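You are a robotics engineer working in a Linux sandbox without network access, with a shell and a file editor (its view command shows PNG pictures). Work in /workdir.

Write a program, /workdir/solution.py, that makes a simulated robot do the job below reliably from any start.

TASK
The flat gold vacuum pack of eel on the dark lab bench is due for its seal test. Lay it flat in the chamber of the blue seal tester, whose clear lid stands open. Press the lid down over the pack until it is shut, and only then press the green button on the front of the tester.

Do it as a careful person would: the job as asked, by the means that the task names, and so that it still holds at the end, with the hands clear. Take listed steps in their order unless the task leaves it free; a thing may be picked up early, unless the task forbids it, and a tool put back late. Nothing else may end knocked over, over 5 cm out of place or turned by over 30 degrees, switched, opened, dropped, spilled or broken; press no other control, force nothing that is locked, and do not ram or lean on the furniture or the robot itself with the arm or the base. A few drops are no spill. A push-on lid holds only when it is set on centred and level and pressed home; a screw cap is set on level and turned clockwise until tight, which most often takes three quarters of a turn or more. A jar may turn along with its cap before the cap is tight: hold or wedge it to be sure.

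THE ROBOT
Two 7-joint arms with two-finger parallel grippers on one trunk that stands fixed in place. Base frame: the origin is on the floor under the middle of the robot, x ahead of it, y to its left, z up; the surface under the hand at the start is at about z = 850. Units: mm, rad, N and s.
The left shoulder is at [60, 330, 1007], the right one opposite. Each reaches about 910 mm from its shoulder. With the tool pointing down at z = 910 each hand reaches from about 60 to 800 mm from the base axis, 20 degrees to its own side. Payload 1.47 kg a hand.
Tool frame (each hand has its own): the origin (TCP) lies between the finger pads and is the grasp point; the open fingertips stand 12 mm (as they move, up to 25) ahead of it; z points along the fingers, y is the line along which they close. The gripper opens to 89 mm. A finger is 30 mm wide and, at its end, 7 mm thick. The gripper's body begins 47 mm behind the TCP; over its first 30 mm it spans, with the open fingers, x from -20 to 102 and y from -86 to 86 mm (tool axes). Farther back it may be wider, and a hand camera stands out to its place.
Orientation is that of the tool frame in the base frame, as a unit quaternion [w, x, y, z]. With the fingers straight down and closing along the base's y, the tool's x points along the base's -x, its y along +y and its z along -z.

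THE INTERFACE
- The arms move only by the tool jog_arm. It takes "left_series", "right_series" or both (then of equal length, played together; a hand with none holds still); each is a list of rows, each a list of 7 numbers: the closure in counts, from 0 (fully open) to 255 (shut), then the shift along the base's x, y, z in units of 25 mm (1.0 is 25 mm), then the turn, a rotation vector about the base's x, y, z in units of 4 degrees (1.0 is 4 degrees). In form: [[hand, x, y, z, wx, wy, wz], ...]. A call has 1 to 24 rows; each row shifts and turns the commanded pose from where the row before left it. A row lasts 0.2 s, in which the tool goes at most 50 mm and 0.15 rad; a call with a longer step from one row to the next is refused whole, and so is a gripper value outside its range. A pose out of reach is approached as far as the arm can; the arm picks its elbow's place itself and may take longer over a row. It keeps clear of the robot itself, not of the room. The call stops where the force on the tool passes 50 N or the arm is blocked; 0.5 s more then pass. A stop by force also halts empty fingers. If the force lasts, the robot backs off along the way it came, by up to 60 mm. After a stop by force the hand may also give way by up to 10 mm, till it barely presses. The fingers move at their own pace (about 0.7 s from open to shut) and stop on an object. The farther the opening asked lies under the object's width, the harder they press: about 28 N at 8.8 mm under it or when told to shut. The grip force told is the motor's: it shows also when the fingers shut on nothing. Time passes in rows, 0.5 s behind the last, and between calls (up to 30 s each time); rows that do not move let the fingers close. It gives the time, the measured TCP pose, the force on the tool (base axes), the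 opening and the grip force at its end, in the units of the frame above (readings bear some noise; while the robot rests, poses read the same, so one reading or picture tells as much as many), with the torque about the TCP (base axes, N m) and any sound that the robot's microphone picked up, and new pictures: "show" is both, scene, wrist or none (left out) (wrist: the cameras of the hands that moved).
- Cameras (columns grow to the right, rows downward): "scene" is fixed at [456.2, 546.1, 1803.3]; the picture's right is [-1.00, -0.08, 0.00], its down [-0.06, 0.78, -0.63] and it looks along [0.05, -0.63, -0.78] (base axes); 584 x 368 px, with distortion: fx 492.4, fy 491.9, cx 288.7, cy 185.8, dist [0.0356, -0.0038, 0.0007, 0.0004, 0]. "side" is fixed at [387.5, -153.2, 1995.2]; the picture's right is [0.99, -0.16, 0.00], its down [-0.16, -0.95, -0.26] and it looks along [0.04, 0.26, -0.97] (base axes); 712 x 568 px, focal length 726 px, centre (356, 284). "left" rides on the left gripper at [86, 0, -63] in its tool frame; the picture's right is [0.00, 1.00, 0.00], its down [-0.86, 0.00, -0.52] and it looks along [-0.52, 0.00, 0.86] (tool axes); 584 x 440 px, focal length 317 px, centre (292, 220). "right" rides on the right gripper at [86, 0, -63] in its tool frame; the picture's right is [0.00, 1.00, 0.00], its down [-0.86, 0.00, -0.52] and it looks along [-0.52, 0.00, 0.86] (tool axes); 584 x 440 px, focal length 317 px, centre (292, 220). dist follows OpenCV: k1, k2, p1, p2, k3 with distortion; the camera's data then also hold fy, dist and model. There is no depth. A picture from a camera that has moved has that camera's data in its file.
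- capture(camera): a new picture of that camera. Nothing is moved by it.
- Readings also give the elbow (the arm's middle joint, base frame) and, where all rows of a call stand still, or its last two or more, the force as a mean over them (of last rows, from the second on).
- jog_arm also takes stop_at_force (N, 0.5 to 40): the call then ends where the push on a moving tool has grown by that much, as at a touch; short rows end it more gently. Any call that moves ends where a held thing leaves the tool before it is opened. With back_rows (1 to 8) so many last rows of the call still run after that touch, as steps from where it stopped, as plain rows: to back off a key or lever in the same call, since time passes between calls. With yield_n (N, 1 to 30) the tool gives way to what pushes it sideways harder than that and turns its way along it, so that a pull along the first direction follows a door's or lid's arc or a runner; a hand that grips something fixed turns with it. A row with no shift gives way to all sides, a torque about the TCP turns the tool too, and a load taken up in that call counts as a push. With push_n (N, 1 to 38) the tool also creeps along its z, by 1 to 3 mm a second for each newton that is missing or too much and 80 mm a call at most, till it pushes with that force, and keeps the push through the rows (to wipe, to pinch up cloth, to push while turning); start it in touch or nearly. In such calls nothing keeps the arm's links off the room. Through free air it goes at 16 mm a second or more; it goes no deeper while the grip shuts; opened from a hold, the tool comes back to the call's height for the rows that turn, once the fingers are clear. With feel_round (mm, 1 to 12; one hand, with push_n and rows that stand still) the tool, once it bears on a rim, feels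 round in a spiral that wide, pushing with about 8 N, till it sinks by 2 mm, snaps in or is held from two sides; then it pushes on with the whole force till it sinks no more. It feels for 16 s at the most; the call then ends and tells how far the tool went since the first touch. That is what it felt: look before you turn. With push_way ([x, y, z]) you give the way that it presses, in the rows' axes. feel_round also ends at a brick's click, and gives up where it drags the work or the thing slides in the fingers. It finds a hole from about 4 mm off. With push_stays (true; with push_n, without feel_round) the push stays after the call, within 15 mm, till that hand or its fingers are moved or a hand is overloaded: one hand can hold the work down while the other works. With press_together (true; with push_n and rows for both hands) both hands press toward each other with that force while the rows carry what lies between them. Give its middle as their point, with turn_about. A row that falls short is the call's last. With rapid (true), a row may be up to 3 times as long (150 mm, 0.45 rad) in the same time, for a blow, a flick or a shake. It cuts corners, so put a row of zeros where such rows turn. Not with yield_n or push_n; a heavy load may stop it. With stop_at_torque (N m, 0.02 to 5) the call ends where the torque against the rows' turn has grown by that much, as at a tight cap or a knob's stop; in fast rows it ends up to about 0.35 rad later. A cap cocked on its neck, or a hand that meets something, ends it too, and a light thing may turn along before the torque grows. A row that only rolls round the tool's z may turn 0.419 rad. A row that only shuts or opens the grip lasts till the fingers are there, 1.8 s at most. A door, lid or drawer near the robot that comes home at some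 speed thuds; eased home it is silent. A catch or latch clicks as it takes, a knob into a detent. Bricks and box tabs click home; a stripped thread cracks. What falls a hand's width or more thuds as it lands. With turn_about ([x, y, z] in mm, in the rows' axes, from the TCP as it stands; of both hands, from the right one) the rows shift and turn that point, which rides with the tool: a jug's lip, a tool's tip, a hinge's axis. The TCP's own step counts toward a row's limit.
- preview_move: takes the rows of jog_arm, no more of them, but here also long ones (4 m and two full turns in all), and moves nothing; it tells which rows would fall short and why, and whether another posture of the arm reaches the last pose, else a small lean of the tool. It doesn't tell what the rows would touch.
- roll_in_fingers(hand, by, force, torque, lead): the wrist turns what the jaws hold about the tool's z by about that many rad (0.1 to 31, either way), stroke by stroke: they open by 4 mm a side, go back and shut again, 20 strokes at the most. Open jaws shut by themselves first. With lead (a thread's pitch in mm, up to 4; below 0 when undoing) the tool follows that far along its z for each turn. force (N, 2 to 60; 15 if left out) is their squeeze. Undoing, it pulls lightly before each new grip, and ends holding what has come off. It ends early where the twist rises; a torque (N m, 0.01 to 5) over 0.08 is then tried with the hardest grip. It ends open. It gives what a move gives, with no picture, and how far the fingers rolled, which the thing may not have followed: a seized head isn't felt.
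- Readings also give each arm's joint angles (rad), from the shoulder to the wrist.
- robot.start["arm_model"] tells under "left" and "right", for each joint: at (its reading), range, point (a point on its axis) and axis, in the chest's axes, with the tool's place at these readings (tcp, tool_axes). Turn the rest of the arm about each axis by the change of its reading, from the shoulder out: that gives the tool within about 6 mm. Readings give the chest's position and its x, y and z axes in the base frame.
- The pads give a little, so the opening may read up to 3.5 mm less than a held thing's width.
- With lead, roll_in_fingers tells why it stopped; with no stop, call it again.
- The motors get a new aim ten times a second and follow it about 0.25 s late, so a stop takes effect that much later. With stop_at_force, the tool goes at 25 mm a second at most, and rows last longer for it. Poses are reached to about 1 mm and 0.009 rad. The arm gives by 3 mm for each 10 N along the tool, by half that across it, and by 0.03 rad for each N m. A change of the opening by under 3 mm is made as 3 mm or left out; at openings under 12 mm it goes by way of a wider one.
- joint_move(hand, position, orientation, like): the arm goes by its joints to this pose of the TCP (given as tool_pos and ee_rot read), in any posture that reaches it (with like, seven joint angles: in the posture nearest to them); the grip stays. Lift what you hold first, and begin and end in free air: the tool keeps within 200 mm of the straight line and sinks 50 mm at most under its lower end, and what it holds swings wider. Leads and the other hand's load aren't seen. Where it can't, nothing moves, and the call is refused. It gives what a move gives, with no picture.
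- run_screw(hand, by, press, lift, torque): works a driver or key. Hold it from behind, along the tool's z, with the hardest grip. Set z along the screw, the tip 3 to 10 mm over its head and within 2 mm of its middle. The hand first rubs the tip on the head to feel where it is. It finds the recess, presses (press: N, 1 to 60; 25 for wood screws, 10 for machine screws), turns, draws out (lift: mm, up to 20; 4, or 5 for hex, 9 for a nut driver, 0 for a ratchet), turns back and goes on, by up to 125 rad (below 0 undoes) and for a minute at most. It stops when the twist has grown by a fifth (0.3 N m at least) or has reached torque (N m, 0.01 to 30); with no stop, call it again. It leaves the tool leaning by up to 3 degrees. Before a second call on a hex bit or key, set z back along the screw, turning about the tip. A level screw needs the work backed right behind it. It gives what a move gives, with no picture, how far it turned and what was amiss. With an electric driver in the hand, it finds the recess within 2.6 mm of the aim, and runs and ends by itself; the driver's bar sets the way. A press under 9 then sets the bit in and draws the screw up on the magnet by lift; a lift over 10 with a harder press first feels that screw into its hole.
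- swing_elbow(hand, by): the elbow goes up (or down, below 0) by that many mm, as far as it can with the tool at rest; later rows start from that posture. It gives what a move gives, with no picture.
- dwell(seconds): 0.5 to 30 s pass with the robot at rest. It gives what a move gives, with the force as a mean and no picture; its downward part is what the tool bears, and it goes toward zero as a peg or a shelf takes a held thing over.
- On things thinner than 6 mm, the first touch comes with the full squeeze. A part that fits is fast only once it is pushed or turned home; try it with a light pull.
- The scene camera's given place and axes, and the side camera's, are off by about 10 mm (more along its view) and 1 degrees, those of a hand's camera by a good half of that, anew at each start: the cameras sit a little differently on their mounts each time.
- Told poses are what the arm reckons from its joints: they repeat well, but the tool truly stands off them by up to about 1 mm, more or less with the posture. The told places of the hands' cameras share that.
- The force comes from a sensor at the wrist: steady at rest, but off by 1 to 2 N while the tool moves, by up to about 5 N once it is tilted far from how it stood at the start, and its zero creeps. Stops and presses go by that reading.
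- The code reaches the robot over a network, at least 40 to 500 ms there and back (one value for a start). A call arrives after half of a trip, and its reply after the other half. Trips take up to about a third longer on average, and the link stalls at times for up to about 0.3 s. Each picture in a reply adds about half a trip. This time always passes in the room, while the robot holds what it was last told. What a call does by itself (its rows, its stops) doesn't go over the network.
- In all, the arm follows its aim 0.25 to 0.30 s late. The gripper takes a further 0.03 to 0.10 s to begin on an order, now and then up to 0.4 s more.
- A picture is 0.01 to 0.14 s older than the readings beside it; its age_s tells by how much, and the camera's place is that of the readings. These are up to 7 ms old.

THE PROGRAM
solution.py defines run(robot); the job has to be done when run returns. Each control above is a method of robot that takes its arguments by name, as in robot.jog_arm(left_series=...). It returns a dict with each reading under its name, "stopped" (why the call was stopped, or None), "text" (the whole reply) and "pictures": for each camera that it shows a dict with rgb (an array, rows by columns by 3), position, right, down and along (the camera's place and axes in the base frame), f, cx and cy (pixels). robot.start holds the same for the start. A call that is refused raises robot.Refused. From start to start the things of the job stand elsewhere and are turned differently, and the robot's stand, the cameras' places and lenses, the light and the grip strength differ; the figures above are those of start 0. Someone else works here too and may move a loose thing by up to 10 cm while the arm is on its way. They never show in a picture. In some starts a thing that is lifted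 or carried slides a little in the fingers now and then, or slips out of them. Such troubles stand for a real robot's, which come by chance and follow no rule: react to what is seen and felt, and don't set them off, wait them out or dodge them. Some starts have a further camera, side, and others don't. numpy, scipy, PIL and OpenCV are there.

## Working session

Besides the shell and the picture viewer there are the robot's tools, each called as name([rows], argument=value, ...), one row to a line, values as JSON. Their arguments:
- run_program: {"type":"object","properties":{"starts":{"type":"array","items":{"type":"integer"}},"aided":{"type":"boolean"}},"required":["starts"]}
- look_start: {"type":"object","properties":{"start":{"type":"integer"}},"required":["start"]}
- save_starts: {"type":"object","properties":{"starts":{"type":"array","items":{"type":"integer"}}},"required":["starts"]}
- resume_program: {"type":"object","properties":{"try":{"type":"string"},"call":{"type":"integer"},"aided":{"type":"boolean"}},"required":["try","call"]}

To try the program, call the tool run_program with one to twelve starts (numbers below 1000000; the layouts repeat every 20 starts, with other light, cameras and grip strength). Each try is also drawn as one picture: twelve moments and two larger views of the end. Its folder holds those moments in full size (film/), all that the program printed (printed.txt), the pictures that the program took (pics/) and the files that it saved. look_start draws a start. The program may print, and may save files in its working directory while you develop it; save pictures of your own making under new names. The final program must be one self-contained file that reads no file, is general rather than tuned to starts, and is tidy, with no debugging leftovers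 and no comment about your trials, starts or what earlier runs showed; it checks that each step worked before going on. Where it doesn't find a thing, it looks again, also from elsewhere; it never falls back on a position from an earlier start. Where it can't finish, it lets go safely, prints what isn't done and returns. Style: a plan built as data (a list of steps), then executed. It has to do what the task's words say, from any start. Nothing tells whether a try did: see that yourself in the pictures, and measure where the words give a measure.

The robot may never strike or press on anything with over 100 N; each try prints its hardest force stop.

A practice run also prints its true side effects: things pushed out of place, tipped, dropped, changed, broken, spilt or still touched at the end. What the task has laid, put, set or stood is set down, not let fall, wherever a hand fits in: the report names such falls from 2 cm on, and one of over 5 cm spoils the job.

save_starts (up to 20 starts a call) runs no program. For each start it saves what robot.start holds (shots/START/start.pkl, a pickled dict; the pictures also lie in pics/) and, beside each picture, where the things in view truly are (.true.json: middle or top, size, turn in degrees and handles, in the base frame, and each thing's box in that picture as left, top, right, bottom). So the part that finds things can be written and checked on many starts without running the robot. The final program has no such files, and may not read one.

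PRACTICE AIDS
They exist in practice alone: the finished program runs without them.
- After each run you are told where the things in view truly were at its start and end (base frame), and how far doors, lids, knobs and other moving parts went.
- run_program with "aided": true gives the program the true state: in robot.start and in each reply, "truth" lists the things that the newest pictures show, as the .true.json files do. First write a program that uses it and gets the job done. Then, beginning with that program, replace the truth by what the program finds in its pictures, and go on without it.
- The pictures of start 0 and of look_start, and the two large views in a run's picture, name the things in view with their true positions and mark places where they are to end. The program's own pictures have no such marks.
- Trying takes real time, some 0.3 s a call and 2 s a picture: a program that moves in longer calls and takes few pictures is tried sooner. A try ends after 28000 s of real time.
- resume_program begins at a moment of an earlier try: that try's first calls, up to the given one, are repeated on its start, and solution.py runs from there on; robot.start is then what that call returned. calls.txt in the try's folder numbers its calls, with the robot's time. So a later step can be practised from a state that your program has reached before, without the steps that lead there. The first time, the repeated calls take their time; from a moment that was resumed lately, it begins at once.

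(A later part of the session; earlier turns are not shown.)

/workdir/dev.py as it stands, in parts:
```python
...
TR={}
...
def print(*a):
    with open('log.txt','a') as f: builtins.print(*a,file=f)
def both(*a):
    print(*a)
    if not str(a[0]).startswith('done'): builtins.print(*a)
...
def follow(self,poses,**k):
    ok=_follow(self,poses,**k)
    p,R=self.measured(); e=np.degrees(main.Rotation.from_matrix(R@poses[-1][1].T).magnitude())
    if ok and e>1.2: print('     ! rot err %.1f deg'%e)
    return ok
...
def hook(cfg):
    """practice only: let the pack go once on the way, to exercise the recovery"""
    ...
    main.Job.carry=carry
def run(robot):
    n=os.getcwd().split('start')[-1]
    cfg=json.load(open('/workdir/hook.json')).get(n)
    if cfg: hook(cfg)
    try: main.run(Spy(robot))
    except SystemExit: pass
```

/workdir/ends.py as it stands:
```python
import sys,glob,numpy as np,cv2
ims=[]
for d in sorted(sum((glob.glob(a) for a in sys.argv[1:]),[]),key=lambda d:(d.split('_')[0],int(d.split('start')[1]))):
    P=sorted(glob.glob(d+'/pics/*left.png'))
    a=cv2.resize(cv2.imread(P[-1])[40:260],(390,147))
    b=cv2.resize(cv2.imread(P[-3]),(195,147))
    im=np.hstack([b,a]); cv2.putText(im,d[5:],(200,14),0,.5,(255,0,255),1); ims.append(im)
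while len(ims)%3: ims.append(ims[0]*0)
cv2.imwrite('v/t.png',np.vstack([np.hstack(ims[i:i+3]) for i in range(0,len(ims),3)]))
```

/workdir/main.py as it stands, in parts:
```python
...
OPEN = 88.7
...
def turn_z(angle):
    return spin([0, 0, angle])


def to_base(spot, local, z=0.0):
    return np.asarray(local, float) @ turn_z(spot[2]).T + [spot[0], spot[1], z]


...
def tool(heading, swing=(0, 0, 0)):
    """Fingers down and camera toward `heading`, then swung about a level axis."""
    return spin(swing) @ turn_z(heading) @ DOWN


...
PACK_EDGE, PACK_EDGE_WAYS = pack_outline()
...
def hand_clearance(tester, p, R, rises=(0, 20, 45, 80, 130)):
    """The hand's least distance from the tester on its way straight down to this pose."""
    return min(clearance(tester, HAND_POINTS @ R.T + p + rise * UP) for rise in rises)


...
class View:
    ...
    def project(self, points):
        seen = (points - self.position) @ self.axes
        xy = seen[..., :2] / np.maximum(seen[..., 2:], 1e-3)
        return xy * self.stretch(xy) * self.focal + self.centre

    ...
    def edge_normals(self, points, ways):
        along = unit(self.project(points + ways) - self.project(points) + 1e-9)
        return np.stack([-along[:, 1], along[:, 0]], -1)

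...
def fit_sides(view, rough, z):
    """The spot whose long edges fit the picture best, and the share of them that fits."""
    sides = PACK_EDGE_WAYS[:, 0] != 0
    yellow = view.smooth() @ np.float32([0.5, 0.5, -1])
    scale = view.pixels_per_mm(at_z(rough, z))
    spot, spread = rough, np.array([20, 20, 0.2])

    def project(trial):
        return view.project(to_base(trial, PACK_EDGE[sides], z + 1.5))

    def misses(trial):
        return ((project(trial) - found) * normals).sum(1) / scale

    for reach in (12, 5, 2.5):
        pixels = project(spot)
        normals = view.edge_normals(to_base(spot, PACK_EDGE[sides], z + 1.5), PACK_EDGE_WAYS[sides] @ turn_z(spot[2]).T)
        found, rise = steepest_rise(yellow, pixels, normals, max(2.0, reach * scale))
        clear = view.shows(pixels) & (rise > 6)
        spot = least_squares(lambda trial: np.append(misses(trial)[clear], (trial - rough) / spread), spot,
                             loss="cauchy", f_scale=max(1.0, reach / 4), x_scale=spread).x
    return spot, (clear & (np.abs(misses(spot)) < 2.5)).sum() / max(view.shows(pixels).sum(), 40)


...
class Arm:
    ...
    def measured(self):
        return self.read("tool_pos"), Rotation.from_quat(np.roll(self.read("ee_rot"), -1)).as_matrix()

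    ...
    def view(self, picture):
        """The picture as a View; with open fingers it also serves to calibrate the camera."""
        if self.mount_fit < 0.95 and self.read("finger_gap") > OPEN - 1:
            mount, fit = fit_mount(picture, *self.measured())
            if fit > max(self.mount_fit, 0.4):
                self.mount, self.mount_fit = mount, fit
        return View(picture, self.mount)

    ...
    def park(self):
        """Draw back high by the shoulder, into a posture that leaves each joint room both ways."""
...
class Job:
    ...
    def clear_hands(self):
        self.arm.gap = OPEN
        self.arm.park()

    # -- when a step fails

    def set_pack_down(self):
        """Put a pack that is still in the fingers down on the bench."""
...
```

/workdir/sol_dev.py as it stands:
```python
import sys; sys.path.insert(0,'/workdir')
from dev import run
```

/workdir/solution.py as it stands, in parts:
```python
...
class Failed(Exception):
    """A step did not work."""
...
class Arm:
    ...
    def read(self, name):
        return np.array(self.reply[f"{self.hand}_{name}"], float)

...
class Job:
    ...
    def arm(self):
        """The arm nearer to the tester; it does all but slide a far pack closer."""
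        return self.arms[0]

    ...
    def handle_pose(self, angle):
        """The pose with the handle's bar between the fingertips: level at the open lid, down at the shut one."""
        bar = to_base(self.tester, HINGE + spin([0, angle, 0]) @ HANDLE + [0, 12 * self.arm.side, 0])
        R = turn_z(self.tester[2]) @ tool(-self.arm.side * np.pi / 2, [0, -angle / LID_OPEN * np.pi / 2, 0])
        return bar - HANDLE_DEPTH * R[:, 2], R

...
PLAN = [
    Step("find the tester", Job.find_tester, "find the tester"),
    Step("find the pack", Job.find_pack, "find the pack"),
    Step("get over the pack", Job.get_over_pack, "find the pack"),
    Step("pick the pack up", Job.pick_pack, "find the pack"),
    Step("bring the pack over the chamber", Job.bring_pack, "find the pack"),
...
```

run_program(starts=[1100,1201,1302,1403,1504,1605,1706,1807,1908,2009,2110,2211])

```text
start 1100: the program ran to its end; ended at 118 s after 63 calls; force stops 0; side effects: none; picture: runs/024_start1100/film.png
truly, at the start (base frame, mm): vacuum-packed eel middle [330.0, -48.0, 858.0], turned 63.0 degrees; seal tester chamber top [590.0, 150.0, 972.0], turned -90.0 degrees; seal tester lid middle [719.0, 150.0, 1165.0], turned to 96.0 degrees (shut 0.0, open 96.0); seal tester test button middle [432.0, 10.0, 925.0], slid to -0.0 (shut 0.0, open 4.0); seal tester power switch middle [429.0, 300.0, 915.0], turned to 90.0 degrees (shut 0.0, open 90.0)
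truly, at the end (base frame, mm): vacuum-packed eel middle [587.0, 147.0, 980.0], turned 88.0 degrees; seal tester chamber top [590.0, 150.0, 972.0], turned -90.0 degrees; seal tester lid middle [590.0, 150.0, 1031.0], turned to -0.0 degrees (shut 0.0, open 96.0); seal tester test button middle [432.0, 10.0, 925.0], slid to -0.0 (shut 0.0, open 4.0); seal tester power switch middle [429.0, 300.0, 915.0], turned to 90.0 degrees (shut 0.0, open 90.0)
truly, parts that move: seal tester lid turns from 0 (shut) to 96 (open) degrees: 96 at the start, -0 to 96 on the way, -0 at the end; seal tester test button slides from 0 (shut) to 4 (open) mm: -0 at the start, -0 to 3.6 on the way, -0 at the end; seal tester power switch turns from 0 (shut) to 90 (open) degrees: 90 at the start, 90 to 90 on the way, 90 at the end; north lab bench sixth unit top drawer slides from 0 (shut) to 432 (open) mm: 0 at the start, 0 to 0 on the way, 0 at the end
done: find the tester
done: find the pack
done: get over the pack
done: pick the pack up
done: bring the pack over the chamber
done: lay the pack in the chamber
done: check that the pack lies flat
done: take the lid's handle
done: lower the lid
done: press the lid shut
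done: press the green button
done: clear the hands

start 1201: the program ran to its end; ended at 130 s after 63 calls; force stops 0; side effects: none; picture: runs/024_start1201/film.png
truly, at the start (base frame, mm): vacuum-packed eel middle [304.0, -166.0, 858.0], turned -85.0 degrees; seal tester chamber top [590.0, 50.0, 972.0], turned -90.0 degrees; seal tester lid middle [719.0, 50.0, 1165.0], turned to 96.0 degrees (shut 0.0, open 96.0); seal tester test button middle [432.0, -90.0, 925.0], slid to -0.0 (shut 0.0, open 4.0); seal tester power switch middle [429.0, 200.0, 915.0], turned to 90.0 degrees (shut 0.0, open 90.0); swab reader read button middle [512.0, 540.0, 920.0], slid to -0.0 (shut 0.0, open 4.0)
truly, at the end (base frame, mm): vacuum-packed eel middle [585.0, 48.0, 980.0], turned -91.0 degrees; seal tester chamber top [590.0, 50.0, 972.0], turned -90.0 degrees; seal tester lid middle [590.0, 50.0, 1031.0], turned to -0.0 degrees (shut 0.0, open 96.0); seal tester test button middle [432.0, -90.0, 925.0], slid to -0.0 (shut 0.0, open 4.0); seal tester power switch middle [429.0, 200.0, 915.0], turned to 90.0 degrees (shut 0.0, open 90.0)
truly, parts that move: seal tester lid turns from 0 (shut) to 96 (open) degrees: 96 at the start, -0 to 96 on the way, -0 at the end; seal tester test button slides from 0 (shut) to 4 (open) mm: -0 at the start, -0 to 3 on the way, -0 at the end; seal tester power switch turns from 0 (shut) to 90 (open) degrees: 90 at the start, 90 to 90 on the way, 90 at the end; swab reader read button slides from 0 (shut) to 4 (open) mm: -0 at the start, -0 to -0 on the way, -0 at the end; north lab bench sixth unit top drawer slides from 0 (shut) to 432 (open) mm: 0 at the start, 0 to 0 on the way, 0 at the end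; north lab bench fifth unit top drawer slides from 0 (shut) to 432 (open) mm: 0 at the start, 0 to 0 on the way, 0 at the end
done: find the tester
done: find the pack
done: get over the pack
done: pick the pack up
done: bring the pack over the chamber
done: lay the pack in the chamber
done: check that the pack lies flat
done: take the lid's handle
done: lower the lid
done: press the lid shut
done: press the green button
done: clear the hands

start 1302: the program ran to its end; ended at 149 s after 74 calls; force stops 0; side effects: none; picture: runs/024_start1302/film.png
truly, at the start (base frame, mm): vacuum-packed eel middle [420.0, 222.0, 858.0], turned -87.0 degrees; seal tester chamber top [640.0, 100.0, 972.0], turned -90.0 degrees; seal tester lid middle [769.0, 100.0, 1165.0], turned to 96.0 degrees (shut 0.0, open 96.0); seal tester test button middle [482.0, -40.0, 925.0], slid to -0.0 (shut 0.0, open 4.0); seal tester power switch middle [479.0, 250.0, 915.0], turned to 90.0 degrees (shut 0.0, open 90.0)
truly, at the end (base frame, mm): vacuum-packed eel middle [637.0, 104.0, 980.0], turned -90.0 degrees; seal tester chamber top [640.0, 100.0, 972.0], turned -90.0 degrees; seal tester lid middle [640.0, 100.0, 1031.0], turned to -0.0 degrees (shut 0.0, open 96.0); seal tester test button middle [482.0, -40.0, 925.0], slid to -0.0 (shut 0.0, open 4.0); seal tester power switch middle [479.0, 250.0, 915.0], turned to 90.0 degrees (shut 0.0, open 90.0)
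truly, parts that move: seal tester lid turns from 0 (shut) to 96 (open) degrees: 96 at the start, -0 to 96 on the way, -0 at the end; seal tester test button slides from 0 (shut) to 4 (open) mm: -0 at the start, -0 to 2.9 on the way, -0 at the end; seal tester power switch turns from 0 (shut) to 90 (open) degrees: 90 at the start, 90 to 90 on the way, 90 at the end; swab reader read button slides from 0 (shut) to 4 (open) mm: -0 at the start, -0 to -0 on the way, -0 at the end; north lab bench fifth unit top drawer slides from 0 (shut) to 432 (open) mm: 0 at the start, 0 to 0 on the way, 0 at the end; north lab bench fifth unit second drawer slides from 0 (shut) to 432 (open) mm: 0 at the start, 0 to 0 on the way, 0 at the end; north lab bench sixth unit top drawer slides from 0 (shut) to 432 (open) mm: 0 at the start, 0 to 0 on the way, 0 at the end
done: find the tester
done: find the pack
done: get over the pack
done: pick the pack up
done: bring the pack over the chamber
done: lay the pack in the chamber
done: check that the pack lies flat
done: take the lid's handle
done: lower the lid
done: press the lid shut
done: press the green button
done: clear the hands

start 1403: the program ran to its end; ended at 141 s after 63 calls; force stops 0; side effects: none; picture: runs/024_start1403/film.png
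truly, at the start (base frame, mm): vacuum-packed eel middle [455.0, -274.0, 858.0], turned -39.0 degrees; seal tester chamber top [640.0, 50.0, 972.0], turned -90.0 degrees; seal tester lid middle [769.0, 50.0, 1165.0], turned to 96.0 degrees (shut 0.0, open 96.0); seal tester test button middle [482.0, -90.0, 925.0], slid to -0.0 (shut 0.0, open 4.0); seal tester power switch middle [479.0, 200.0, 915.0], turned to 90.0 degrees (shut 0.0, open 90.0); swab reader read button middle [562.0, 540.0, 920.0], slid to -0.0 (shut 0.0, open 4.0)
truly, at the end (base frame, mm): vacuum-packed eel middle [637.0, 47.0, 980.0], turned -91.0 degrees; seal tester chamber top [640.0, 50.0, 972.0], turned -90.0 degrees; seal tester lid middle [640.0, 50.0, 1031.0], turned to -0.0 degrees (shut 0.0, open 96.0); seal tester test button middle [482.0, -90.0, 925.0], slid to -0.0 (shut 0.0, open 4.0)
truly, parts that move: seal tester lid turns from 0 (shut) to 96 (open) degrees: 96 at the start, -0 to 96 on the way, -0 at the end; seal tester test button slides from 0 (shut) to 4 (open) mm: -0 at the start, -0 to 3.6 on the way, -0 at the end; seal tester power switch turns from 0 (shut) to 90 (open) degrees: 90 at the start, 90 to 90 on the way, 90 at the end; swab reader read button slides from 0 (shut) to 4 (open) mm: -0 at the start, -0 to -0 on the way, -0 at the end; north lab bench sixth unit top drawer slides from 0 (shut) to 432 (open) mm: 0 at the start, 0 to 0 on the way, 0 at the end; north lab bench fifth unit top drawer slides from 0 (shut) to 432 (open) mm: 0 at the start, 0 to 0 on the way, 0 at the end
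done: find the tester
done: find the pack
done: get over the pack
done: pick the pack up
done: bring the pack over the chamber
done: lay the pack in the chamber
done: check that the pack lies flat
done: take the lid's handle
done: lower the lid
done: press the lid shut
done: press the green button
done: clear the hands

start 1504: the program ran to its end; ended at 182 s after 87 calls; force stops 0; side effects: none; picture: runs/024_start1504/film.png
truly, at the start (base frame, mm): vacuum-packed eel middle [465.0, -165.0, 858.0], turned 1.0 degrees; seal tester chamber top [640.0, 150.0, 972.0], turned -90.0 degrees; seal tester lid middle [769.0, 150.0, 1165.0], turned to 96.0 degrees (shut 0.0, open 96.0); seal tester test button middle [482.0, 10.0, 925.0], slid to -0.0 (shut 0.0, open 4.0); seal tester power switch middle [479.0, 300.0, 915.0], turned to 90.0 degrees (shut 0.0, open 90.0)
truly, at the end (base frame, mm): vacuum-packed eel middle [633.0, 153.0, 980.0], turned 90.0 degrees; seal tester chamber top [640.0, 150.0, 972.0], turned -90.0 degrees; seal tester lid middle [640.0, 150.0, 1031.0], turned to -0.0 degrees (shut 0.0, open 96.0); seal tester test button middle [482.0, 10.0, 925.0], slid to -0.0 (shut 0.0, open 4.0); seal tester power switch middle [479.0, 300.0, 915.0], turned to 90.0 degrees (shut 0.0, open 90.0)
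truly, parts that move: seal tester lid turns from 0 (shut) to 96 (open) degrees: 96 at the start, -0 to 96 on the way, -0 at the end; seal tester test button slides from 0 (shut) to 4 (open) mm: -0 at the start, -0 to 3.6 on the way, -0 at the end; seal tester power switch turns from 0 (shut) to 90 (open) degrees: 90 at the start, 90 to 90 on the way, 90 at the end; north lab bench sixth unit top drawer slides from 0 (shut) to 432 (open) mm: 0 at the start, 0 to 0 on the way, 0 at the end; north lab bench fifth unit top drawer slides from 0 (shut) to 432 (open) mm: 0 at the start, 0 to 0 on the way, 0 at the end
done: find the tester
done: find the pack
done: get over the pack
done: pick the pack up
done: bring the pack over the chamber
done: lay the pack in the chamber
done: check that the pack lies flat
done: take the lid's handle
done: lower the lid
done: press the lid shut
done: press the green button
done: clear the hands

start 1605: the program ran to its end; ended at 137 s after 64 calls; force stops 0; side effects: none; picture: runs/024_start1605/film.png
truly, at the start (base frame, mm): vacuum-packed eel middle [432.0, -207.0, 858.0], turned -119.0 degrees; seal tester chamber top [690.0, 50.0, 972.0], turned -90.0 degrees; seal tester lid middle [819.0, 50.0, 1165.0], turned to 96.0 degrees (shut 0.0, open 96.0); seal tester test button middle [532.0, -90.0, 925.0], slid to -0.0 (shut 0.0, open 4.0); seal tester power switch middle [529.0, 200.0, 915.0], turned to 90.0 degrees (shut 0.0, open 90.0)
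truly, at the end (base frame, mm): vacuum-packed eel middle [684.0, 48.0, 980.0], turned -91.0 degrees; seal tester chamber top [690.0, 50.0, 972.0], turned -90.0 degrees; seal tester lid middle [690.0, 50.0, 1031.0], turned to -0.0 degrees (shut 0.0, open 96.0); seal tester test button middle [532.0, -90.0, 925.0], slid to -0.0 (shut 0.0, open 4.0)
truly, parts that move: seal tester lid turns from 0 (shut) to 96 (open) degrees: 96 at the start, -0 to 96 on the way, -0 at the end; seal tester test button slides from 0 (shut) to 4 (open) mm: -0 at the start, -0 to 3 on the way, -0 at the end; seal tester power switch turns from 0 (shut) to 90 (open) degrees: 90 at the start, 90 to 90 on the way, 90 at the end; north lab bench sixth unit top drawer slides from 0 (shut) to 432 (open) mm: 0 at the start, 0 to 0 on the way, 0 at the end; north lab bench fifth unit top drawer slides from 0 (shut) to 432 (open) mm: 0 at the start, 0 to 0 on the way, 0 at the end
done: find the tester
done: find the pack
done: get over the pack
done: pick the pack up
done: bring the pack over the chamber
done: lay the pack in the chamber
done: check that the pack lies flat
done: take the lid's handle
done: lower the lid
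done: press the lid shut
done: press the green button
done: clear the hands

start 1706: the program ran to its end; ended at 134 s after 64 calls; force stops 0; side effects: none; picture: runs/024_start1706/film.png
truly, at the start (base frame, mm): vacuum-packed eel middle [327.0, -70.0, 858.0], turned 68.0 degrees; seal tester chamber top [590.0, 150.0, 972.0], turned -90.0 degrees; seal tester lid middle [719.0, 150.0, 1165.0], turned to 96.0 degrees (shut 0.0, open 96.0); seal tester test button middle [432.0, 10.0, 925.0], slid to -0.0 (shut 0.0, open 4.0); seal tester power switch middle [429.0, 300.0, 915.0], turned to 90.0 degrees (shut 0.0, open 90.0)
truly, at the end (base frame, mm): vacuum-packed eel middle [585.0, 151.0, 980.0], turned 90.0 degrees; seal tester chamber top [590.0, 150.0, 972.0], turned -90.0 degrees; seal tester lid middle [590.0, 150.0, 1031.0], turned to -0.0 degrees (shut 0.0, open 96.0); seal tester test button middle [432.0, 10.0, 925.0], slid to -0.0 (shut 0.0, open 4.0); seal tester power switch middle [429.0, 300.0, 915.0], turned to 90.0 degrees (shut 0.0, open 90.0)
truly, parts that move: seal tester lid turns from 0 (shut) to 96 (open) degrees: 96 at the start, -0 to 96 on the way, -0 at the end; seal tester test button slides from 0 (shut) to 4 (open) mm: -0 at the start, -0 to 3.6 on the way, -0 at the end; seal tester power switch turns from 0 (shut) to 90 (open) degrees: 90 at the start, 90 to 90 on the way, 90 at the end; north lab bench sixth unit top drawer slides from 0 (shut) to 432 (open) mm: 0 at the start, 0 to 0 on the way, 0 at the end; north lab bench fifth unit top drawer slides from 0 (shut) to 432 (open) mm: 0 at the start, 0 to 0 on the way, 0 at the end
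done: find the tester
done: find the pack
done: get over the pack
done: pick the pack up
done: bring the pack over the chamber
done: lay the pack in the chamber
done: check that the pack lies flat
done: take the lid's handle
done: lower the lid
done: press the lid shut
done: press the green button
done: clear the hands

start 1807: the program ran to its end; ended at 143 s after 63 calls; force stops 0; side effects: none; picture: runs/024_start1807/film.png
truly, at the start (base frame, mm): vacuum-packed eel middle [426.0, -165.0, 858.0], turned 119.0 degrees; seal tester chamber top [640.0, 150.0, 972.0], turned -90.0 degrees; seal tester lid middle [769.0, 150.0, 1165.0], turned to 96.0 degrees (shut 0.0, open 96.0); seal tester test button middle [482.0, 10.0, 925.0], slid to -0.0 (shut 0.0, open 4.0); seal tester power switch middle [479.0, 300.0, 915.0], turned to 90.0 degrees (shut 0.0, open 90.0)
truly, at the end (base frame, mm): vacuum-packed eel middle [636.0, 151.0, 980.0], turned 90.0 degrees; seal tester chamber top [640.0, 150.0, 972.0], turned -90.0 degrees; seal tester lid middle [640.0, 150.0, 1031.0], turned to -0.0 degrees (shut 0.0, open 96.0); seal tester test button middle [482.0, 10.0, 925.0], slid to -0.0 (shut 0.0, open 4.0); seal tester power switch middle [479.0, 300.0, 915.0], turned to 90.0 degrees (shut 0.0, open 90.0)
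truly, parts that move: seal tester lid turns from 0 (shut) to 96 (open) degrees: 96 at the start, -0 to 96 on the way, -0 at the end; seal tester test button slides from 0 (shut) to 4 (open) mm: -0 at the start, -0 to 3.5 on the way, -0 at the end; seal tester power switch turns from 0 (shut) to 90 (open) degrees: 90 at the start, 90 to 90 on the way, 90 at the end; north lab bench sixth unit top drawer slides from 0 (shut) to 432 (open) mm: 0 at the start, 0 to 0 on the way, 0 at the end; north lab bench fifth unit top drawer slides from 0 (shut) to 432 (open) mm: 0 at the start, 0 to 0 on the way, 0 at the end
done: find the tester
done: find the pack
done: get over the pack
done: pick the pack up
done: bring the pack over the chamber
done: lay the pack in the chamber
done: check that the pack lies flat
done: take the lid's handle
done: lower the lid
done: press the lid shut
done: press the green button
done: clear the hands

start 1908: the program ran to its end; ended at 196 s after 102 calls; force stops 0; side effects: none; picture: runs/024_start1908/film.png
truly, at the start (base frame, mm): vacuum-packed eel middle [384.0, -50.0, 858.0], turned 120.0 degrees; seal tester chamber top [640.0, 100.0, 972.0], turned -90.0 degrees; seal tester lid middle [769.0, 100.0, 1165.0], turned to 96.0 degrees (shut 0.0, open 96.0); seal tester test button middle [482.0, -40.0, 925.0], slid to -0.0 (shut 0.0, open 4.0); seal tester power switch middle [479.0, 250.0, 915.0], turned to 90.0 degrees (shut 0.0, open 90.0)
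truly, at the end (base frame, mm): vacuum-packed eel middle [636.0, 104.0, 980.0], turned 90.0 degrees; seal tester chamber top [640.0, 100.0, 972.0], turned -90.0 degrees; seal tester lid middle [640.0, 100.0, 1031.0], turned to -0.0 degrees (shut 0.0, open 96.0); seal tester test button middle [482.0, -40.0, 925.0], slid to -0.0 (shut 0.0, open 4.0); seal tester power switch middle [479.0, 250.0, 915.0], turned to 90.0 degrees (shut 0.0, open 90.0)
truly, parts that move: seal tester lid turns from 0 (shut) to 96 (open) degrees: 96 at the start, -0 to 96 on the way, -0 at the end; seal tester test button slides from 0 (shut) to 4 (open) mm: -0 at the start, -0 to 3.6 on the way, -0 at the end; seal tester power switch turns from 0 (shut) to 90 (open) degrees: 90 at the start, 90 to 90 on the way, 90 at the end; north lab bench sixth unit top drawer slides from 0 (shut) to 432 (open) mm: 0 at the start, 0 to 0 on the way, 0 at the end; north lab bench fifth unit top drawer slides from 0 (shut) to 432 (open) mm: 0 at the start, 0 to 0 on the way, 0 at the end
done: find the tester
done: find the pack
done: get over the pack
done: pick the pack up
could not bring the pack over the chamber: the left arm did not get through (stopped in row 6 (left hand): the held thing left the tool; the commanded pose is now the measured one)
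done: find the pack
done: get over the pack
done: pick the pack up
done: bring the pack over the chamber
done: lay the pack in the chamber
done: check that the pack lies flat
done: take the lid's handle
done: lower the lid
done: press the lid shut
done: press the green button
done: clear the hands

start 2009: the program ran to its end; ended at 114 s after 62 calls; force stops 0; side effects: none; picture: runs/024_start2009/film.png
truly, at the start (base frame, mm): vacuum-packed eel middle [298.0, -3.0, 858.0], turned 93.0 degrees; seal tester chamber top [590.0, 150.0, 972.0], turned -90.0 degrees; seal tester lid middle [719.0, 150.0, 1165.0], turned to 96.0 degrees (shut 0.0, open 96.0); seal tester test button middle [432.0, 10.0, 925.0], slid to -0.0 (shut 0.0, open 4.0); seal tester power switch middle [429.0, 300.0, 915.0], turned to 90.0 degrees (shut 0.0, open 90.0)
truly, at the end (base frame, mm): vacuum-packed eel middle [590.0, 151.0, 980.0], turned 88.0 degrees; seal tester chamber top [590.0, 150.0, 972.0], turned -90.0 degrees; seal tester lid middle [590.0, 150.0, 1031.0], turned to -0.0 degrees (shut 0.0, open 96.0); seal tester test button middle [432.0, 10.0, 925.0], slid to -0.0 (shut 0.0, open 4.0); seal tester power switch middle [429.0, 300.0, 915.0], turned to 90.0 degrees (shut 0.0, open 90.0)
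truly, parts that move: seal tester lid turns from 0 (shut) to 96 (open) degrees: 96 at the start, -0 to 96 on the way, -0 at the end; seal tester test button slides from 0 (shut) to 4 (open) mm: -0 at the start, -0 to 2.8 on the way, -0 at the end; seal tester power switch turns from 0 (shut) to 90 (open) degrees: 90 at the start, 90 to 90 on the way, 90 at the end; north lab bench sixth unit top drawer slides from 0 (shut) to 432 (open) mm: 0 at the start, 0 to 0 on the way, 0 at the end; north lab bench fifth unit top drawer slides from 0 (shut) to 432 (open) mm: 0 at the start, 0 to 0 on the way, 0 at the end
done: find the tester
done: find the pack
done: get over the pack
done: pick the pack up
done: bring the pack over the chamber
done: lay the pack in the chamber
done: check that the pack lies flat
done: take the lid's handle
done: lower the lid
done: press the lid shut
done: press the green button
done: clear the hands

start 2110: the program ran to its end; ended at 143 s after 74 calls; force stops 0; side effects: none; picture: runs/024_start2110/film.png
truly, at the start (base frame, mm): vacuum-packed eel middle [331.0, 105.0, 858.0], turned -116.0 degrees; seal tester chamber top [590.0, 150.0, 972.0], turned -90.0 degrees; seal tester lid middle [719.0, 150.0, 1165.0], turned to 96.0 degrees (shut 0.0, open 96.0); seal tester test button middle [432.0, 10.0, 925.0], slid to -0.0 (shut 0.0, open 4.0); seal tester power switch middle [429.0, 300.0, 915.0], turned to 90.0 degrees (shut 0.0, open 90.0)
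truly, at the end (base frame, mm): vacuum-packed eel middle [586.0, 150.0, 980.0], turned -91.0 degrees; seal tester chamber top [590.0, 150.0, 972.0], turned -90.0 degrees; seal tester lid middle [590.0, 150.0, 1031.0], turned to -0.0 degrees (shut 0.0, open 96.0); seal tester test button middle [432.0, 10.0, 925.0], slid to -0.0 (shut 0.0, open 4.0); seal tester power switch middle [429.0, 300.0, 915.0], turned to 90.0 degrees (shut 0.0, open 90.0)
truly, parts that move: seal tester lid turns from 0 (shut) to 96 (open) degrees: 96 at the start, 0 to 96 on the way, -0 at the end; seal tester test button slides from 0 (shut) to 4 (open) mm: -0 at the start, -0 to 3.6 on the way, -0 at the end; seal tester power switch turns from 0 (shut) to 90 (open) degrees: 90 at the start, 90 to 90 on the way, 90 at the end; north lab bench sixth unit top drawer slides from 0 (shut) to 432 (open) mm: 0 at the start, 0 to 0 on the way, 0 at the end; north lab bench fifth unit top drawer slides from 0 (shut) to 432 (open) mm: 0 at the start, 0 to 0 on the way, 0 at the end
done: find the tester
done: find the pack
done: get over the pack
done: pick the pack up
done: bring the pack over the chamber
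done: lay the pack in the chamber
done: check that the pack lies flat
done: take the lid's handle
done: lower the lid
done: press the lid shut
done: press the green button
done: clear the hands

start 2211: the program ran to its end; ended at 152 s after 63 calls; force stops 0; side effects: none; picture: runs/024_start2211/film.png
truly, at the start (base frame, mm): vacuum-packed eel middle [426.0, 229.0, 858.0], turned -70.0 degrees; seal tester chamber top [690.0, 150.0, 972.0], turned -90.0 degrees; seal tester lid middle [819.0, 150.0, 1165.0], turned to 96.0 degrees (shut 0.0, open 96.0); seal tester test button middle [532.0, 10.0, 925.0], slid to -0.0 (shut 0.0, open 4.0); seal tester power switch middle [529.0, 300.0, 915.0], turned to 90.0 degrees (shut 0.0, open 90.0)
truly, at the end (base frame, mm): vacuum-packed eel middle [685.0, 154.0, 980.0], turned -91.0 degrees; seal tester chamber top [690.0, 150.0, 972.0], turned -90.0 degrees; seal tester lid middle [690.0, 150.0, 1031.0], turned to -0.0 degrees (shut 0.0, open 96.0); seal tester test button middle [532.0, 10.0, 925.0], slid to -0.0 (shut 0.0, open 4.0)
truly, parts that move: seal tester lid turns from 0 (shut) to 96 (open) degrees: 96 at the start, -0 to 96 on the way, -0 at the end; seal tester test button slides from 0 (shut) to 4 (open) mm: -0 at the start, -0 to 3.2 on the way, -0 at the end; seal tester power switch turns from 0 (shut) to 90 (open) degrees: 90 at the start, 90 to 90 on the way, 90 at the end; north lab bench fifth unit top drawer slides from 0 (shut) to 432 (open) mm: 0 at the start, 0 to 0 on the way, 0 at the end; swab reader read button slides from 0 (shut) to 4 (open) mm: -0 at the start, -0 to -0 on the way, -0 at the end; north lab bench fifth unit second drawer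 slides from 0 (shut) to 432 (open) mm: 0 at the start, 0 to 0 on the way, 0 at the end; north lab bench sixth unit top drawer slides from 0 (shut) to 432 (open) mm: 0 at the start, 0 to 0 on the way, 0 at the end
done: find the tester
done: find the pack
done: get over the pack
done: pick the pack up
done: bring the pack over the chamber
done: lay the pack in the chamber
done: check that the pack lies flat
done: take the lid's handle
done: lower the lid
done: press the lid shut
done: press the green button
done: clear the hands
```

```bash
cd /workdir && cmp main.py solution.py && python3 ends.py 'runs/024*' && cp v/t.png v/ends024.png && ls runs/024_start1908
```

```text
calls.txt
film
film.png
pics
printed.txt
solution.py
```

View /workdir/v/ends024.png

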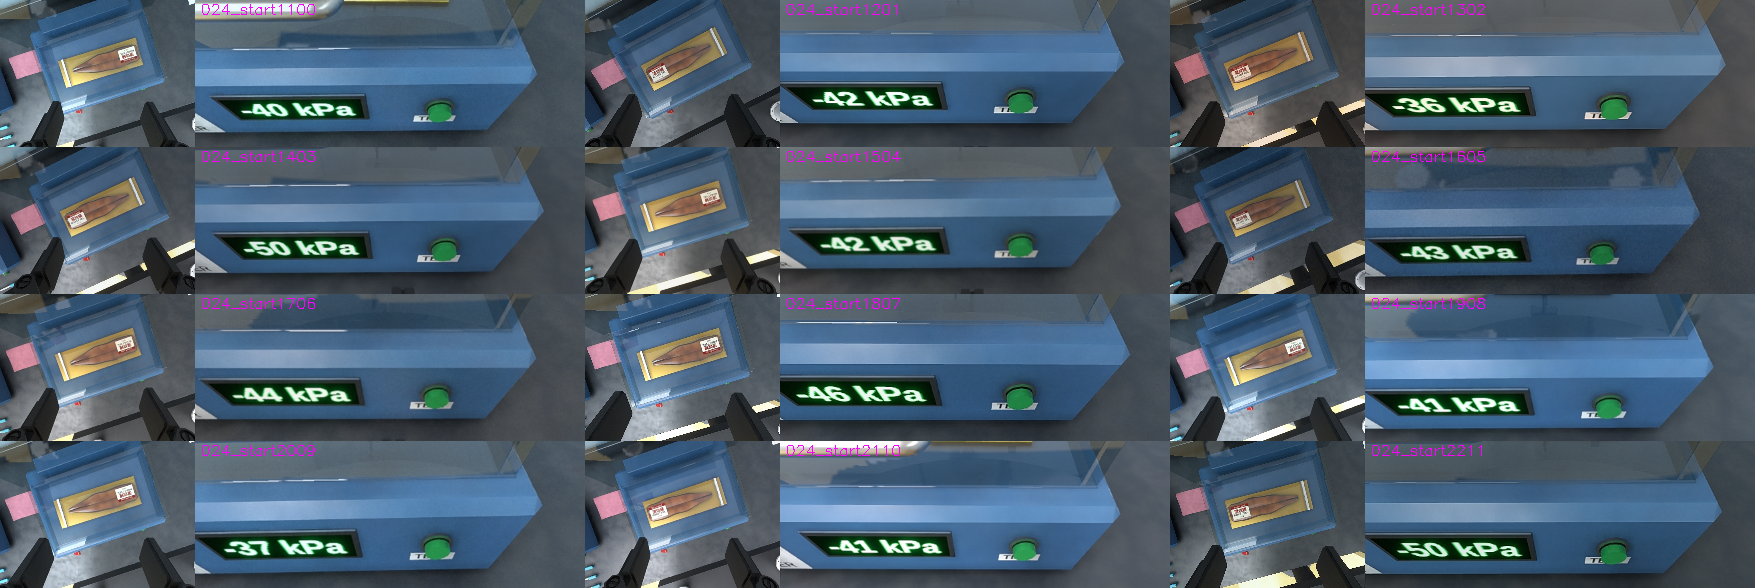

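View /workdir/runs/024_start1908/film.png

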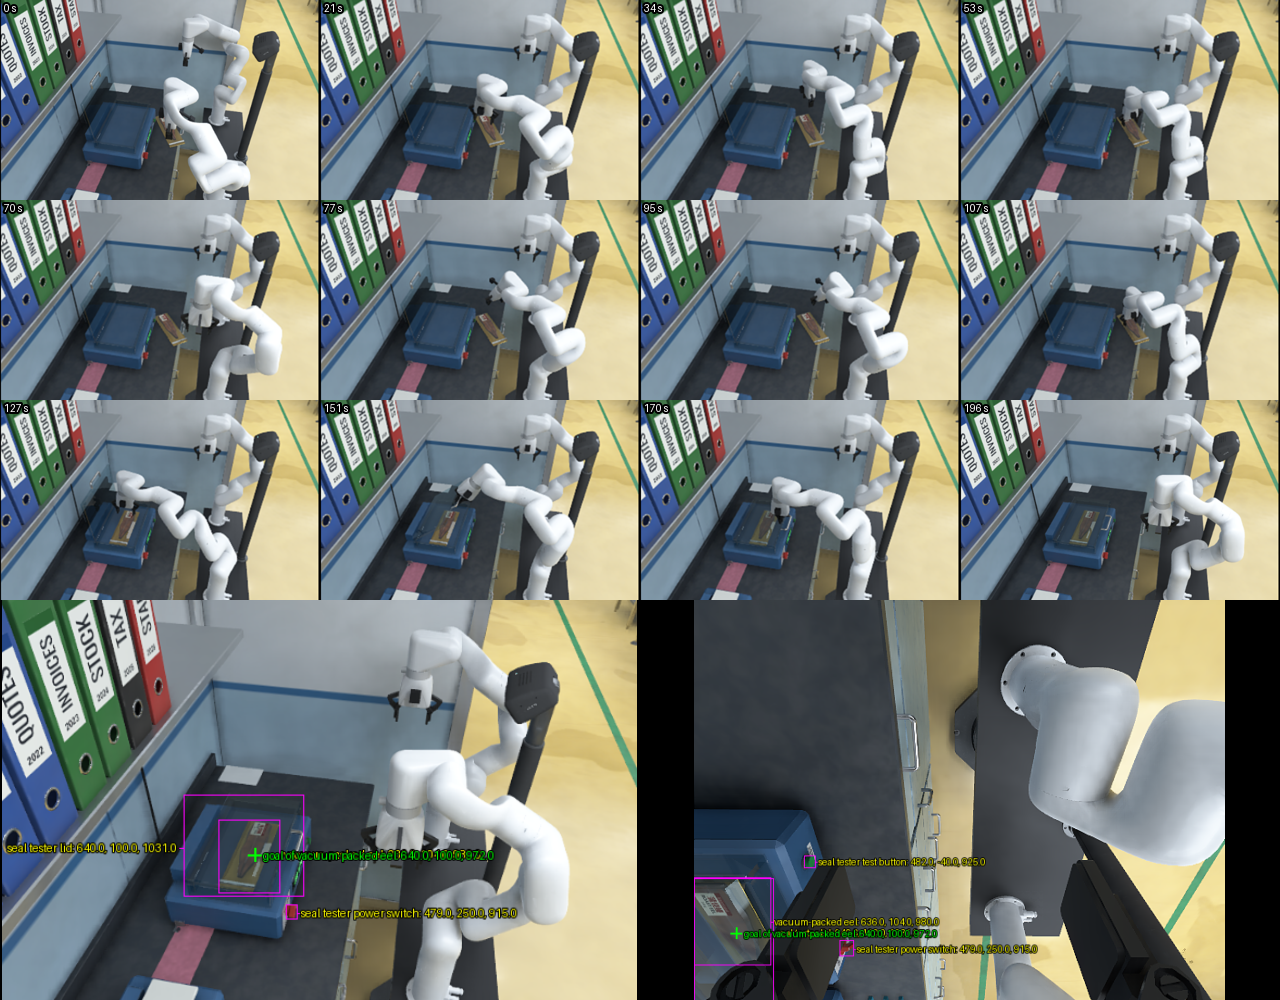

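```bash
cd /workdir && python3 - <<'EOF'
d=open('dev.py').read()
d=d.replace("def run(robot):","""def lid_hook(cfg):
    '''practice only: give the lid up part way, to exercise the recovery'''
    i=[s.name for s in main.PLAN].index('lower the lid'); real=main.PLAN[i].action; st={'done':False}
    def lower(self):
        if st['done']: return real(self)
        st['done']=True
        a=np.radians(cfg['lid']); n=int((main.LID_OPEN-a)/0.05)+2
        self.arm.follow([self.handle_pose(x) for x in np.linspace(main.LID_OPEN,a,n)[1:]])
        raise main.Failed('given up on purpose')
    main.PLAN[i]=main.PLAN[i]._replace(action=lower)
    _lg=main.Job.let_go
    def lg(self):
        _lg(self); self.robot.capture(camera='scene'); both('LID',{k:v for k,v in TR.get('seal tester lid',{}).items() if k not in('name','box','size')})
    main.Job.let_go=lg
def run(robot):""")
d=d.replace("    if cfg: hook(cfg)","    if cfg: (lid_hook if 'lid' in cfg else hook)(cfg)")
open('dev.py','w').write(d)
EOF
echo '{"9":{"lid":80},"0":{"lid":50},"6":{"lid":20}}' > hook.json; cp sol_dev.py solution.py
```

```text
(no output)
```

run_program(starts=[9,0,6], aided=true)

```text
start 9: the program ran to its end; ended at 138 s after 59 calls; force stops 0; side effects: none; picture: runs/025_start9/film.png
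truly, at the start (base frame, mm): vacuum-packed eel middle [298.0, -3.0, 858.0], turned 93.0 degrees; seal tester chamber top [590.0, 150.0, 972.0], turned -90.0 degrees; seal tester lid middle [719.0, 150.0, 1165.0], turned to 96.0 degrees (shut 0.0, open 96.0); seal tester test button middle [432.0, 10.0, 925.0], slid to -0.0 (shut 0.0, open 4.0); seal tester power switch middle [429.0, 300.0, 915.0], turned to 90.0 degrees (shut 0.0, open 90.0)
truly, at the end (base frame, mm): vacuum-packed eel middle [586.0, 152.0, 980.0], turned 90.0 degrees; seal tester chamber top [590.0, 150.0, 972.0], turned -90.0 degrees; seal tester lid middle [590.0, 150.0, 1031.0], turned to -0.0 degrees (shut 0.0, open 96.0); seal tester test button middle [432.0, 10.0, 925.0], slid to -0.0 (shut 0.0, open 4.0); seal tester power switch middle [429.0, 300.0, 915.0], turned to 90.0 degrees (shut 0.0, open 90.0)
truly, parts that move: seal tester lid turns from 0 (shut) to 96 (open) degrees: 96 at the start, -0 to 96 on the way, -0 at the end; seal tester test button slides from 0 (shut) to 4 (open) mm: -0 at the start, -0 to 3 on the way, -0 at the end; seal tester power switch turns from 0 (shut) to 90 (open) degrees: 90 at the start, 90 to 90 on the way, 90 at the end; north lab bench sixth unit top drawer slides from 0 (shut) to 432 (open) mm: 0 at the start, 0 to 0 on the way, 0 at the end
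could not lower the lid: given up on purpose
LID {'centre': [590.0, 150.0, 1031.0], 'handles': [[436.0, 150.0, 1031.0]], 'moves': 'turns', 'axis': [0.0, 1.0, 0.0], 'pivot': [715.0, 150.0, 1040.0], 'now': -0.0, 'shut_open': [0.0, 96.0]}

start 0: the program ran to its end; ended at 125 s after 59 calls; force stops 0; side effects: none; picture: runs/025_start0/film.png
truly, at the start (base frame, mm): vacuum-packed eel middle [330.0, -48.0, 858.0], turned 63.0 degrees; seal tester chamber top [590.0, 150.0, 972.0], turned -90.0 degrees; seal tester lid middle [719.0, 150.0, 1165.0], turned to 96.0 degrees (shut 0.0, open 96.0); seal tester test button middle [432.0, 10.0, 925.0], slid to -0.0 (shut 0.0, open 4.0); seal tester power switch middle [429.0, 300.0, 915.0], turned to 90.0 degrees (shut 0.0, open 90.0)
truly, at the end (base frame, mm): vacuum-packed eel middle [584.0, 149.0, 980.0], turned 90.0 degrees; seal tester chamber top [590.0, 150.0, 972.0], turned -90.0 degrees; seal tester lid middle [590.0, 150.0, 1031.0], turned to -0.0 degrees (shut 0.0, open 96.0); seal tester test button middle [432.0, 10.0, 925.0], slid to -0.0 (shut 0.0, open 4.0); seal tester power switch middle [429.0, 300.0, 915.0], turned to 90.0 degrees (shut 0.0, open 90.0)
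truly, parts that move: seal tester lid turns from 0 (shut) to 96 (open) degrees: 96 at the start, -0 to 96 on the way, -0 at the end; seal tester test button slides from 0 (shut) to 4 (open) mm: -0 at the start, -0 to 3.4 on the way, -0 at the end; seal tester power switch turns from 0 (shut) to 90 (open) degrees: 90 at the start, 90 to 90 on the way, 90 at the end; north lab bench sixth unit top drawer slides from 0 (shut) to 432 (open) mm: 0 at the start, 0 to 0 on the way, 0 at the end
could not lower the lid: given up on purpose
LID {'centre': [590.0, 150.0, 1031.0], 'handles': [[436.0, 150.0, 1031.0]], 'moves': 'turns', 'axis': [0.0, 1.0, 0.0], 'pivot': [715.0, 150.0, 1040.0], 'now': -0.0, 'shut_open': [0.0, 96.0]}

start 6: the program ran to its end; ended at 126 s after 61 calls; force stops 0; side effects: none; picture: runs/025_start6/film.png
truly, at the start (base frame, mm): vacuum-packed eel middle [327.0, -70.0, 858.0], turned 68.0 degrees; seal tester chamber top [590.0, 150.0, 972.0], turned -90.0 degrees; seal tester lid middle [719.0, 150.0, 1165.0], turned to 96.0 degrees (shut 0.0, open 96.0); seal tester test button middle [432.0, 10.0, 925.0], slid to -0.0 (shut 0.0, open 4.0); seal tester power switch middle [429.0, 300.0, 915.0], turned to 90.0 degrees (shut 0.0, open 90.0)
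truly, at the end (base frame, mm): vacuum-packed eel middle [588.0, 151.0, 980.0], turned 89.0 degrees; seal tester chamber top [590.0, 150.0, 972.0], turned -90.0 degrees; seal tester lid middle [590.0, 150.0, 1031.0], turned to -0.0 degrees (shut 0.0, open 96.0); seal tester test button middle [432.0, 10.0, 925.0], slid to -0.0 (shut 0.0, open 4.0); seal tester power switch middle [429.0, 300.0, 915.0], turned to 90.0 degrees (shut 0.0, open 90.0)
truly, parts that move: seal tester lid turns from 0 (shut) to 96 (open) degrees: 96 at the start, -0 to 96 on the way, -0 at the end; seal tester test button slides from 0 (shut) to 4 (open) mm: -0 at the start, -0 to 3.1 on the way, -0 at the end; seal tester power switch turns from 0 (shut) to 90 (open) degrees: 90 at the start, 90 to 90 on the way, 90 at the end; north lab bench sixth unit top drawer slides from 0 (shut) to 432 (open) mm: 0 at the start, 0 to 0 on the way, 0 at the end
could not lower the lid: given up on purpose
LID {'centre': [590.0, 150.0, 1031.0], 'handles': [[436.0, 150.0, 1031.0]], 'moves': 'turns', 'axis': [0.0, 1.0, 0.0], 'pivot': [715.0, 150.0, 1040.0], 'now': -0.0, 'shut_open': [0.0, 96.0]}
```

```bash
cd /workdir && echo '{}' > hook.json && cp main.py solution.py && awk 'length>118{print FNR": "length}' main.py; python3 -m pyflakes main.py 2>&1 | head; python3 - <<'EOF'
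import ast,re
s=open('/workdir/main.py').read(); t=ast.parse(s)
names=set()
for n in ast.walk(t):
    if isinstance(n,(ast.FunctionDef,ast.ClassDef)): names.add(n.name)
    if isinstance(n,ast.Name) and isinstance(n.ctx,ast.Store): names.add(n.id)
    if isinstance(n,ast.Attribute) and isinstance(n.ctx,ast.Store): names.add(n.attr)
    if isinstance(n,ast.alias): names.add(n.asname or n.name)
print('used once:',[n for n in names if len(re.findall(r'\b'+n+r'\b',s))<2])
print([ (i+1,l.strip()) for i,l in enumerate(s.splitlines()) if re.search(r'open\(|truth|pickle|trial[s ]|debug|TODO',l) ])
EOF
grep -h -A14 "could not lower" runs/025_start9/log.txt | cut -c1-150
```

```text
329: 120
python3.13: No module named pyflakes
used once: ['run']
[(277, 'mount = least_squares(lambda trial: np.append(misses(trial)[rise > 4], trial / spread), mount,'), (332, 'spot = least_squares(lambda trial: np.append(misses(trial)[clear], (trial - rough) / spread), spot,')]
could not lower the lid: given up on purpose
  #36 l n2 t83 [ 648.   163.3 1312.1] F [ 0.2 -1.4 -3.4] g 28.5 1.6 q [ 0.5 -0.2 -0.2  1.8 -1.1  0.3 -0.4] e [  69  337 1304]  
  #37 l n4 t86 [ 605.   165.7 1313. ] F [  5.5  -0.5 -19.1] g 30.8 8.2 q [ 0.6 -0.3 -0.2  1.9 -1.1  0.4 -0.5] e [  34  360 1302]  
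     ! rot err 1.5 deg
  #38 l n24 t91 [ 299.8  288.9 1274.1] F [ 0.1 -0.1  0.3] g 88.9 0.0 q [ 0.3 -0.8 -0.   1.9 -0.1  1.8  1. ] e [-103  377 1252] thud 
  #39 l n8 t94 [ 199.2  330.1 1257. ] F [0.  0.2 0.5] g 88.9 0.0 q [-0.  -0.8  0.   1.8  0.   2.2  1.6] e [-116  327 1247]  
  #40 joint_move l t95 [ 199.3  329.9 1257.3] q [-0.  -0.8  0.   1.8  0.   2.2  1.6] e [-115  328 1248] 
LID {'centre': [590.0, 150.0, 1031.0], 'handles': [[436.0, 150.0, 1031.0]], 'moves': 'turns', 'axis': [0.0, 1.0, 0.0], 'pivot': [715.0, 150.0, 1040.0]
  #42 l n23 t101 [ 483.3  164.5 1105.6] F [-0.2  0.1  0.4] g 0.0 18.2 q [ 0.7 -0.1 -0.3  1.7 -0.   1.5 -1.2] e [  92  324 1303]  
  #43 l n1 t102 [ 482.7  165.2 1085.2] F [ 0.2 -0.1  0.4] g 0.0 18.2 q [ 0.7 -0.1 -0.3  1.8 -0.   1.4 -1.2] e [  90  327 1303]  
  #44 l n15 f3 t105 [ 483.2  164.5 1064.3] F [-0.2 -0.4  0.7] g 0.0 17.8 q [ 0.7 -0.1 -0.3  1.9 -0.   1.4 -1.2] e [  89  327 1303]  TOUCH
  #45 l n12 f15 t108 [ 482.9  164.5 1064.2] F [-0.2 -0.6  1. ] g 0.0 17.9 q [ 0.7 -0.1 -0.3  1.9 -0.   1.4 -1.2] e [  88  328 1303]  TOUCH
  #46 l n1 t109 [ 482.2  164.9 1084.2] F [ 0.1 -0.3  0.3] g 0.0 18.5 q [ 0.7 -0.1 -0.3  1.8 -0.   1.4 -1.2] e [  89  327 1303]  
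  #47 l n15 f3 t112 [ 482.   165.2 1064.2] F [ 0.1 -0.2  0.8] g 0.0 18.0 q [ 0.7 -0.1 -0.3  1.9 -0.   1.4 -1.2] e [  88  327 1303]  TOUCH
  #48 l n2 t114 [ 481.5  165.5 1104.4] F [ 0.3 -0.2  0.2] g 0.0 18.4 q [ 0.7 -0.1 -0.3  1.7 -0.   1.5 -1.2] e [  90  325 1303]  
```

```bash
cd /workdir && python3 - <<'EOF'
import re
s=open('main.py').read()
def rep(a,b):
    global s
    assert s.count(a)==1,(s.count(a),a)
    s=s.replace(a,b)
s=re.sub(r'\btrial\b','guess',s)
rep('''        normals = view.edge_normals(to_base(spot, PACK_EDGE[sides], z + 1.5), PACK_EDGE_WAYS[sides] @ turn_z(spot[2]).T)
''','''        normals = view.edge_normals(edges(spot), PACK_EDGE_WAYS[sides] @ turn_z(spot[2]).T)
''')
rep('''    def project(guess):
        return view.project(to_base(guess, PACK_EDGE[sides], z + 1.5))

    def misses(guess):
        return ((project(guess) - found)''','''    def edges(guess):
        return to_base(guess, PACK_EDGE[sides], z + 1.5)

    def misses(guess):
        return ((view.project(edges(guess)) - found)''')
rep("        pixels = project(spot)\n","        pixels = view.project(edges(spot))\n")
rep('''        self.arm.gap = OPEN
        self.arm.park()

''','''        self.arm.gap = OPEN
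        self.arm.park()
        if min(hand_clearance(self.tester, *arm.measured()) for arm in self.arms) < 40:
            raise Failed("a hand is still at the tester")

''')
open('main.py','w').write(s)
d=open('dev.py').read()
d=d.replace("def run(robot):","""def lay_hook(cfg):
    '''practice only: give up once with the pack in the fingers over the chamber'''
    i=[s.name for s in main.PLAN].index('lay the pack in the chamber'); real=main.PLAN[i].action; st={'done':False}
    def lay(self):
        if st['done']: return real(self)
        st['done']=True
        raise main.Failed('given up on purpose')
    main.PLAN[i]=main.PLAN[i]._replace(action=lay)
def run(robot):""")
d=d.replace("(lid_hook if 'lid' in cfg else hook)","(lid_hook if 'lid' in cfg else lay_hook if 'lay' in cfg else hook)")
open('dev.py','w').write(d)
EOF
python3 -c "
import main,numpy as np
for cy in (50,100,150):
  print([round(main.hand_clearance(np.array([590,cy,0]),np.array([200,330*s,1257.]),main.tool(s*np.pi/2))) for s in (1,-1)])
"; echo '{"9":{"lay":1},"5":{"lay":1}}' > hook.json; cp sol_dev.py solution.py
```

```text
[321, 136]
[315, 86]
[315, 36]
```

```bash
cd /workdir && python3 - <<'EOF'
s=open('main.py').read()
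a='''        if min(hand_clearance(self.tester, *arm.measured()) for arm in self.arms) < 40:
            raise Failed("a hand is still at the tester")
'''
assert a in s
s=s.replace(a,'''        if hand_clearance(self.tester, *self.arm.measured()) < 40:
            raise Failed("the hand is still at the tester")
''')
open('main.py','w').write(s)
EOF
python3 -c "import main"; cat solution.py
```

```text
import sys; sys.path.insert(0,'/workdir')
from dev import run
```

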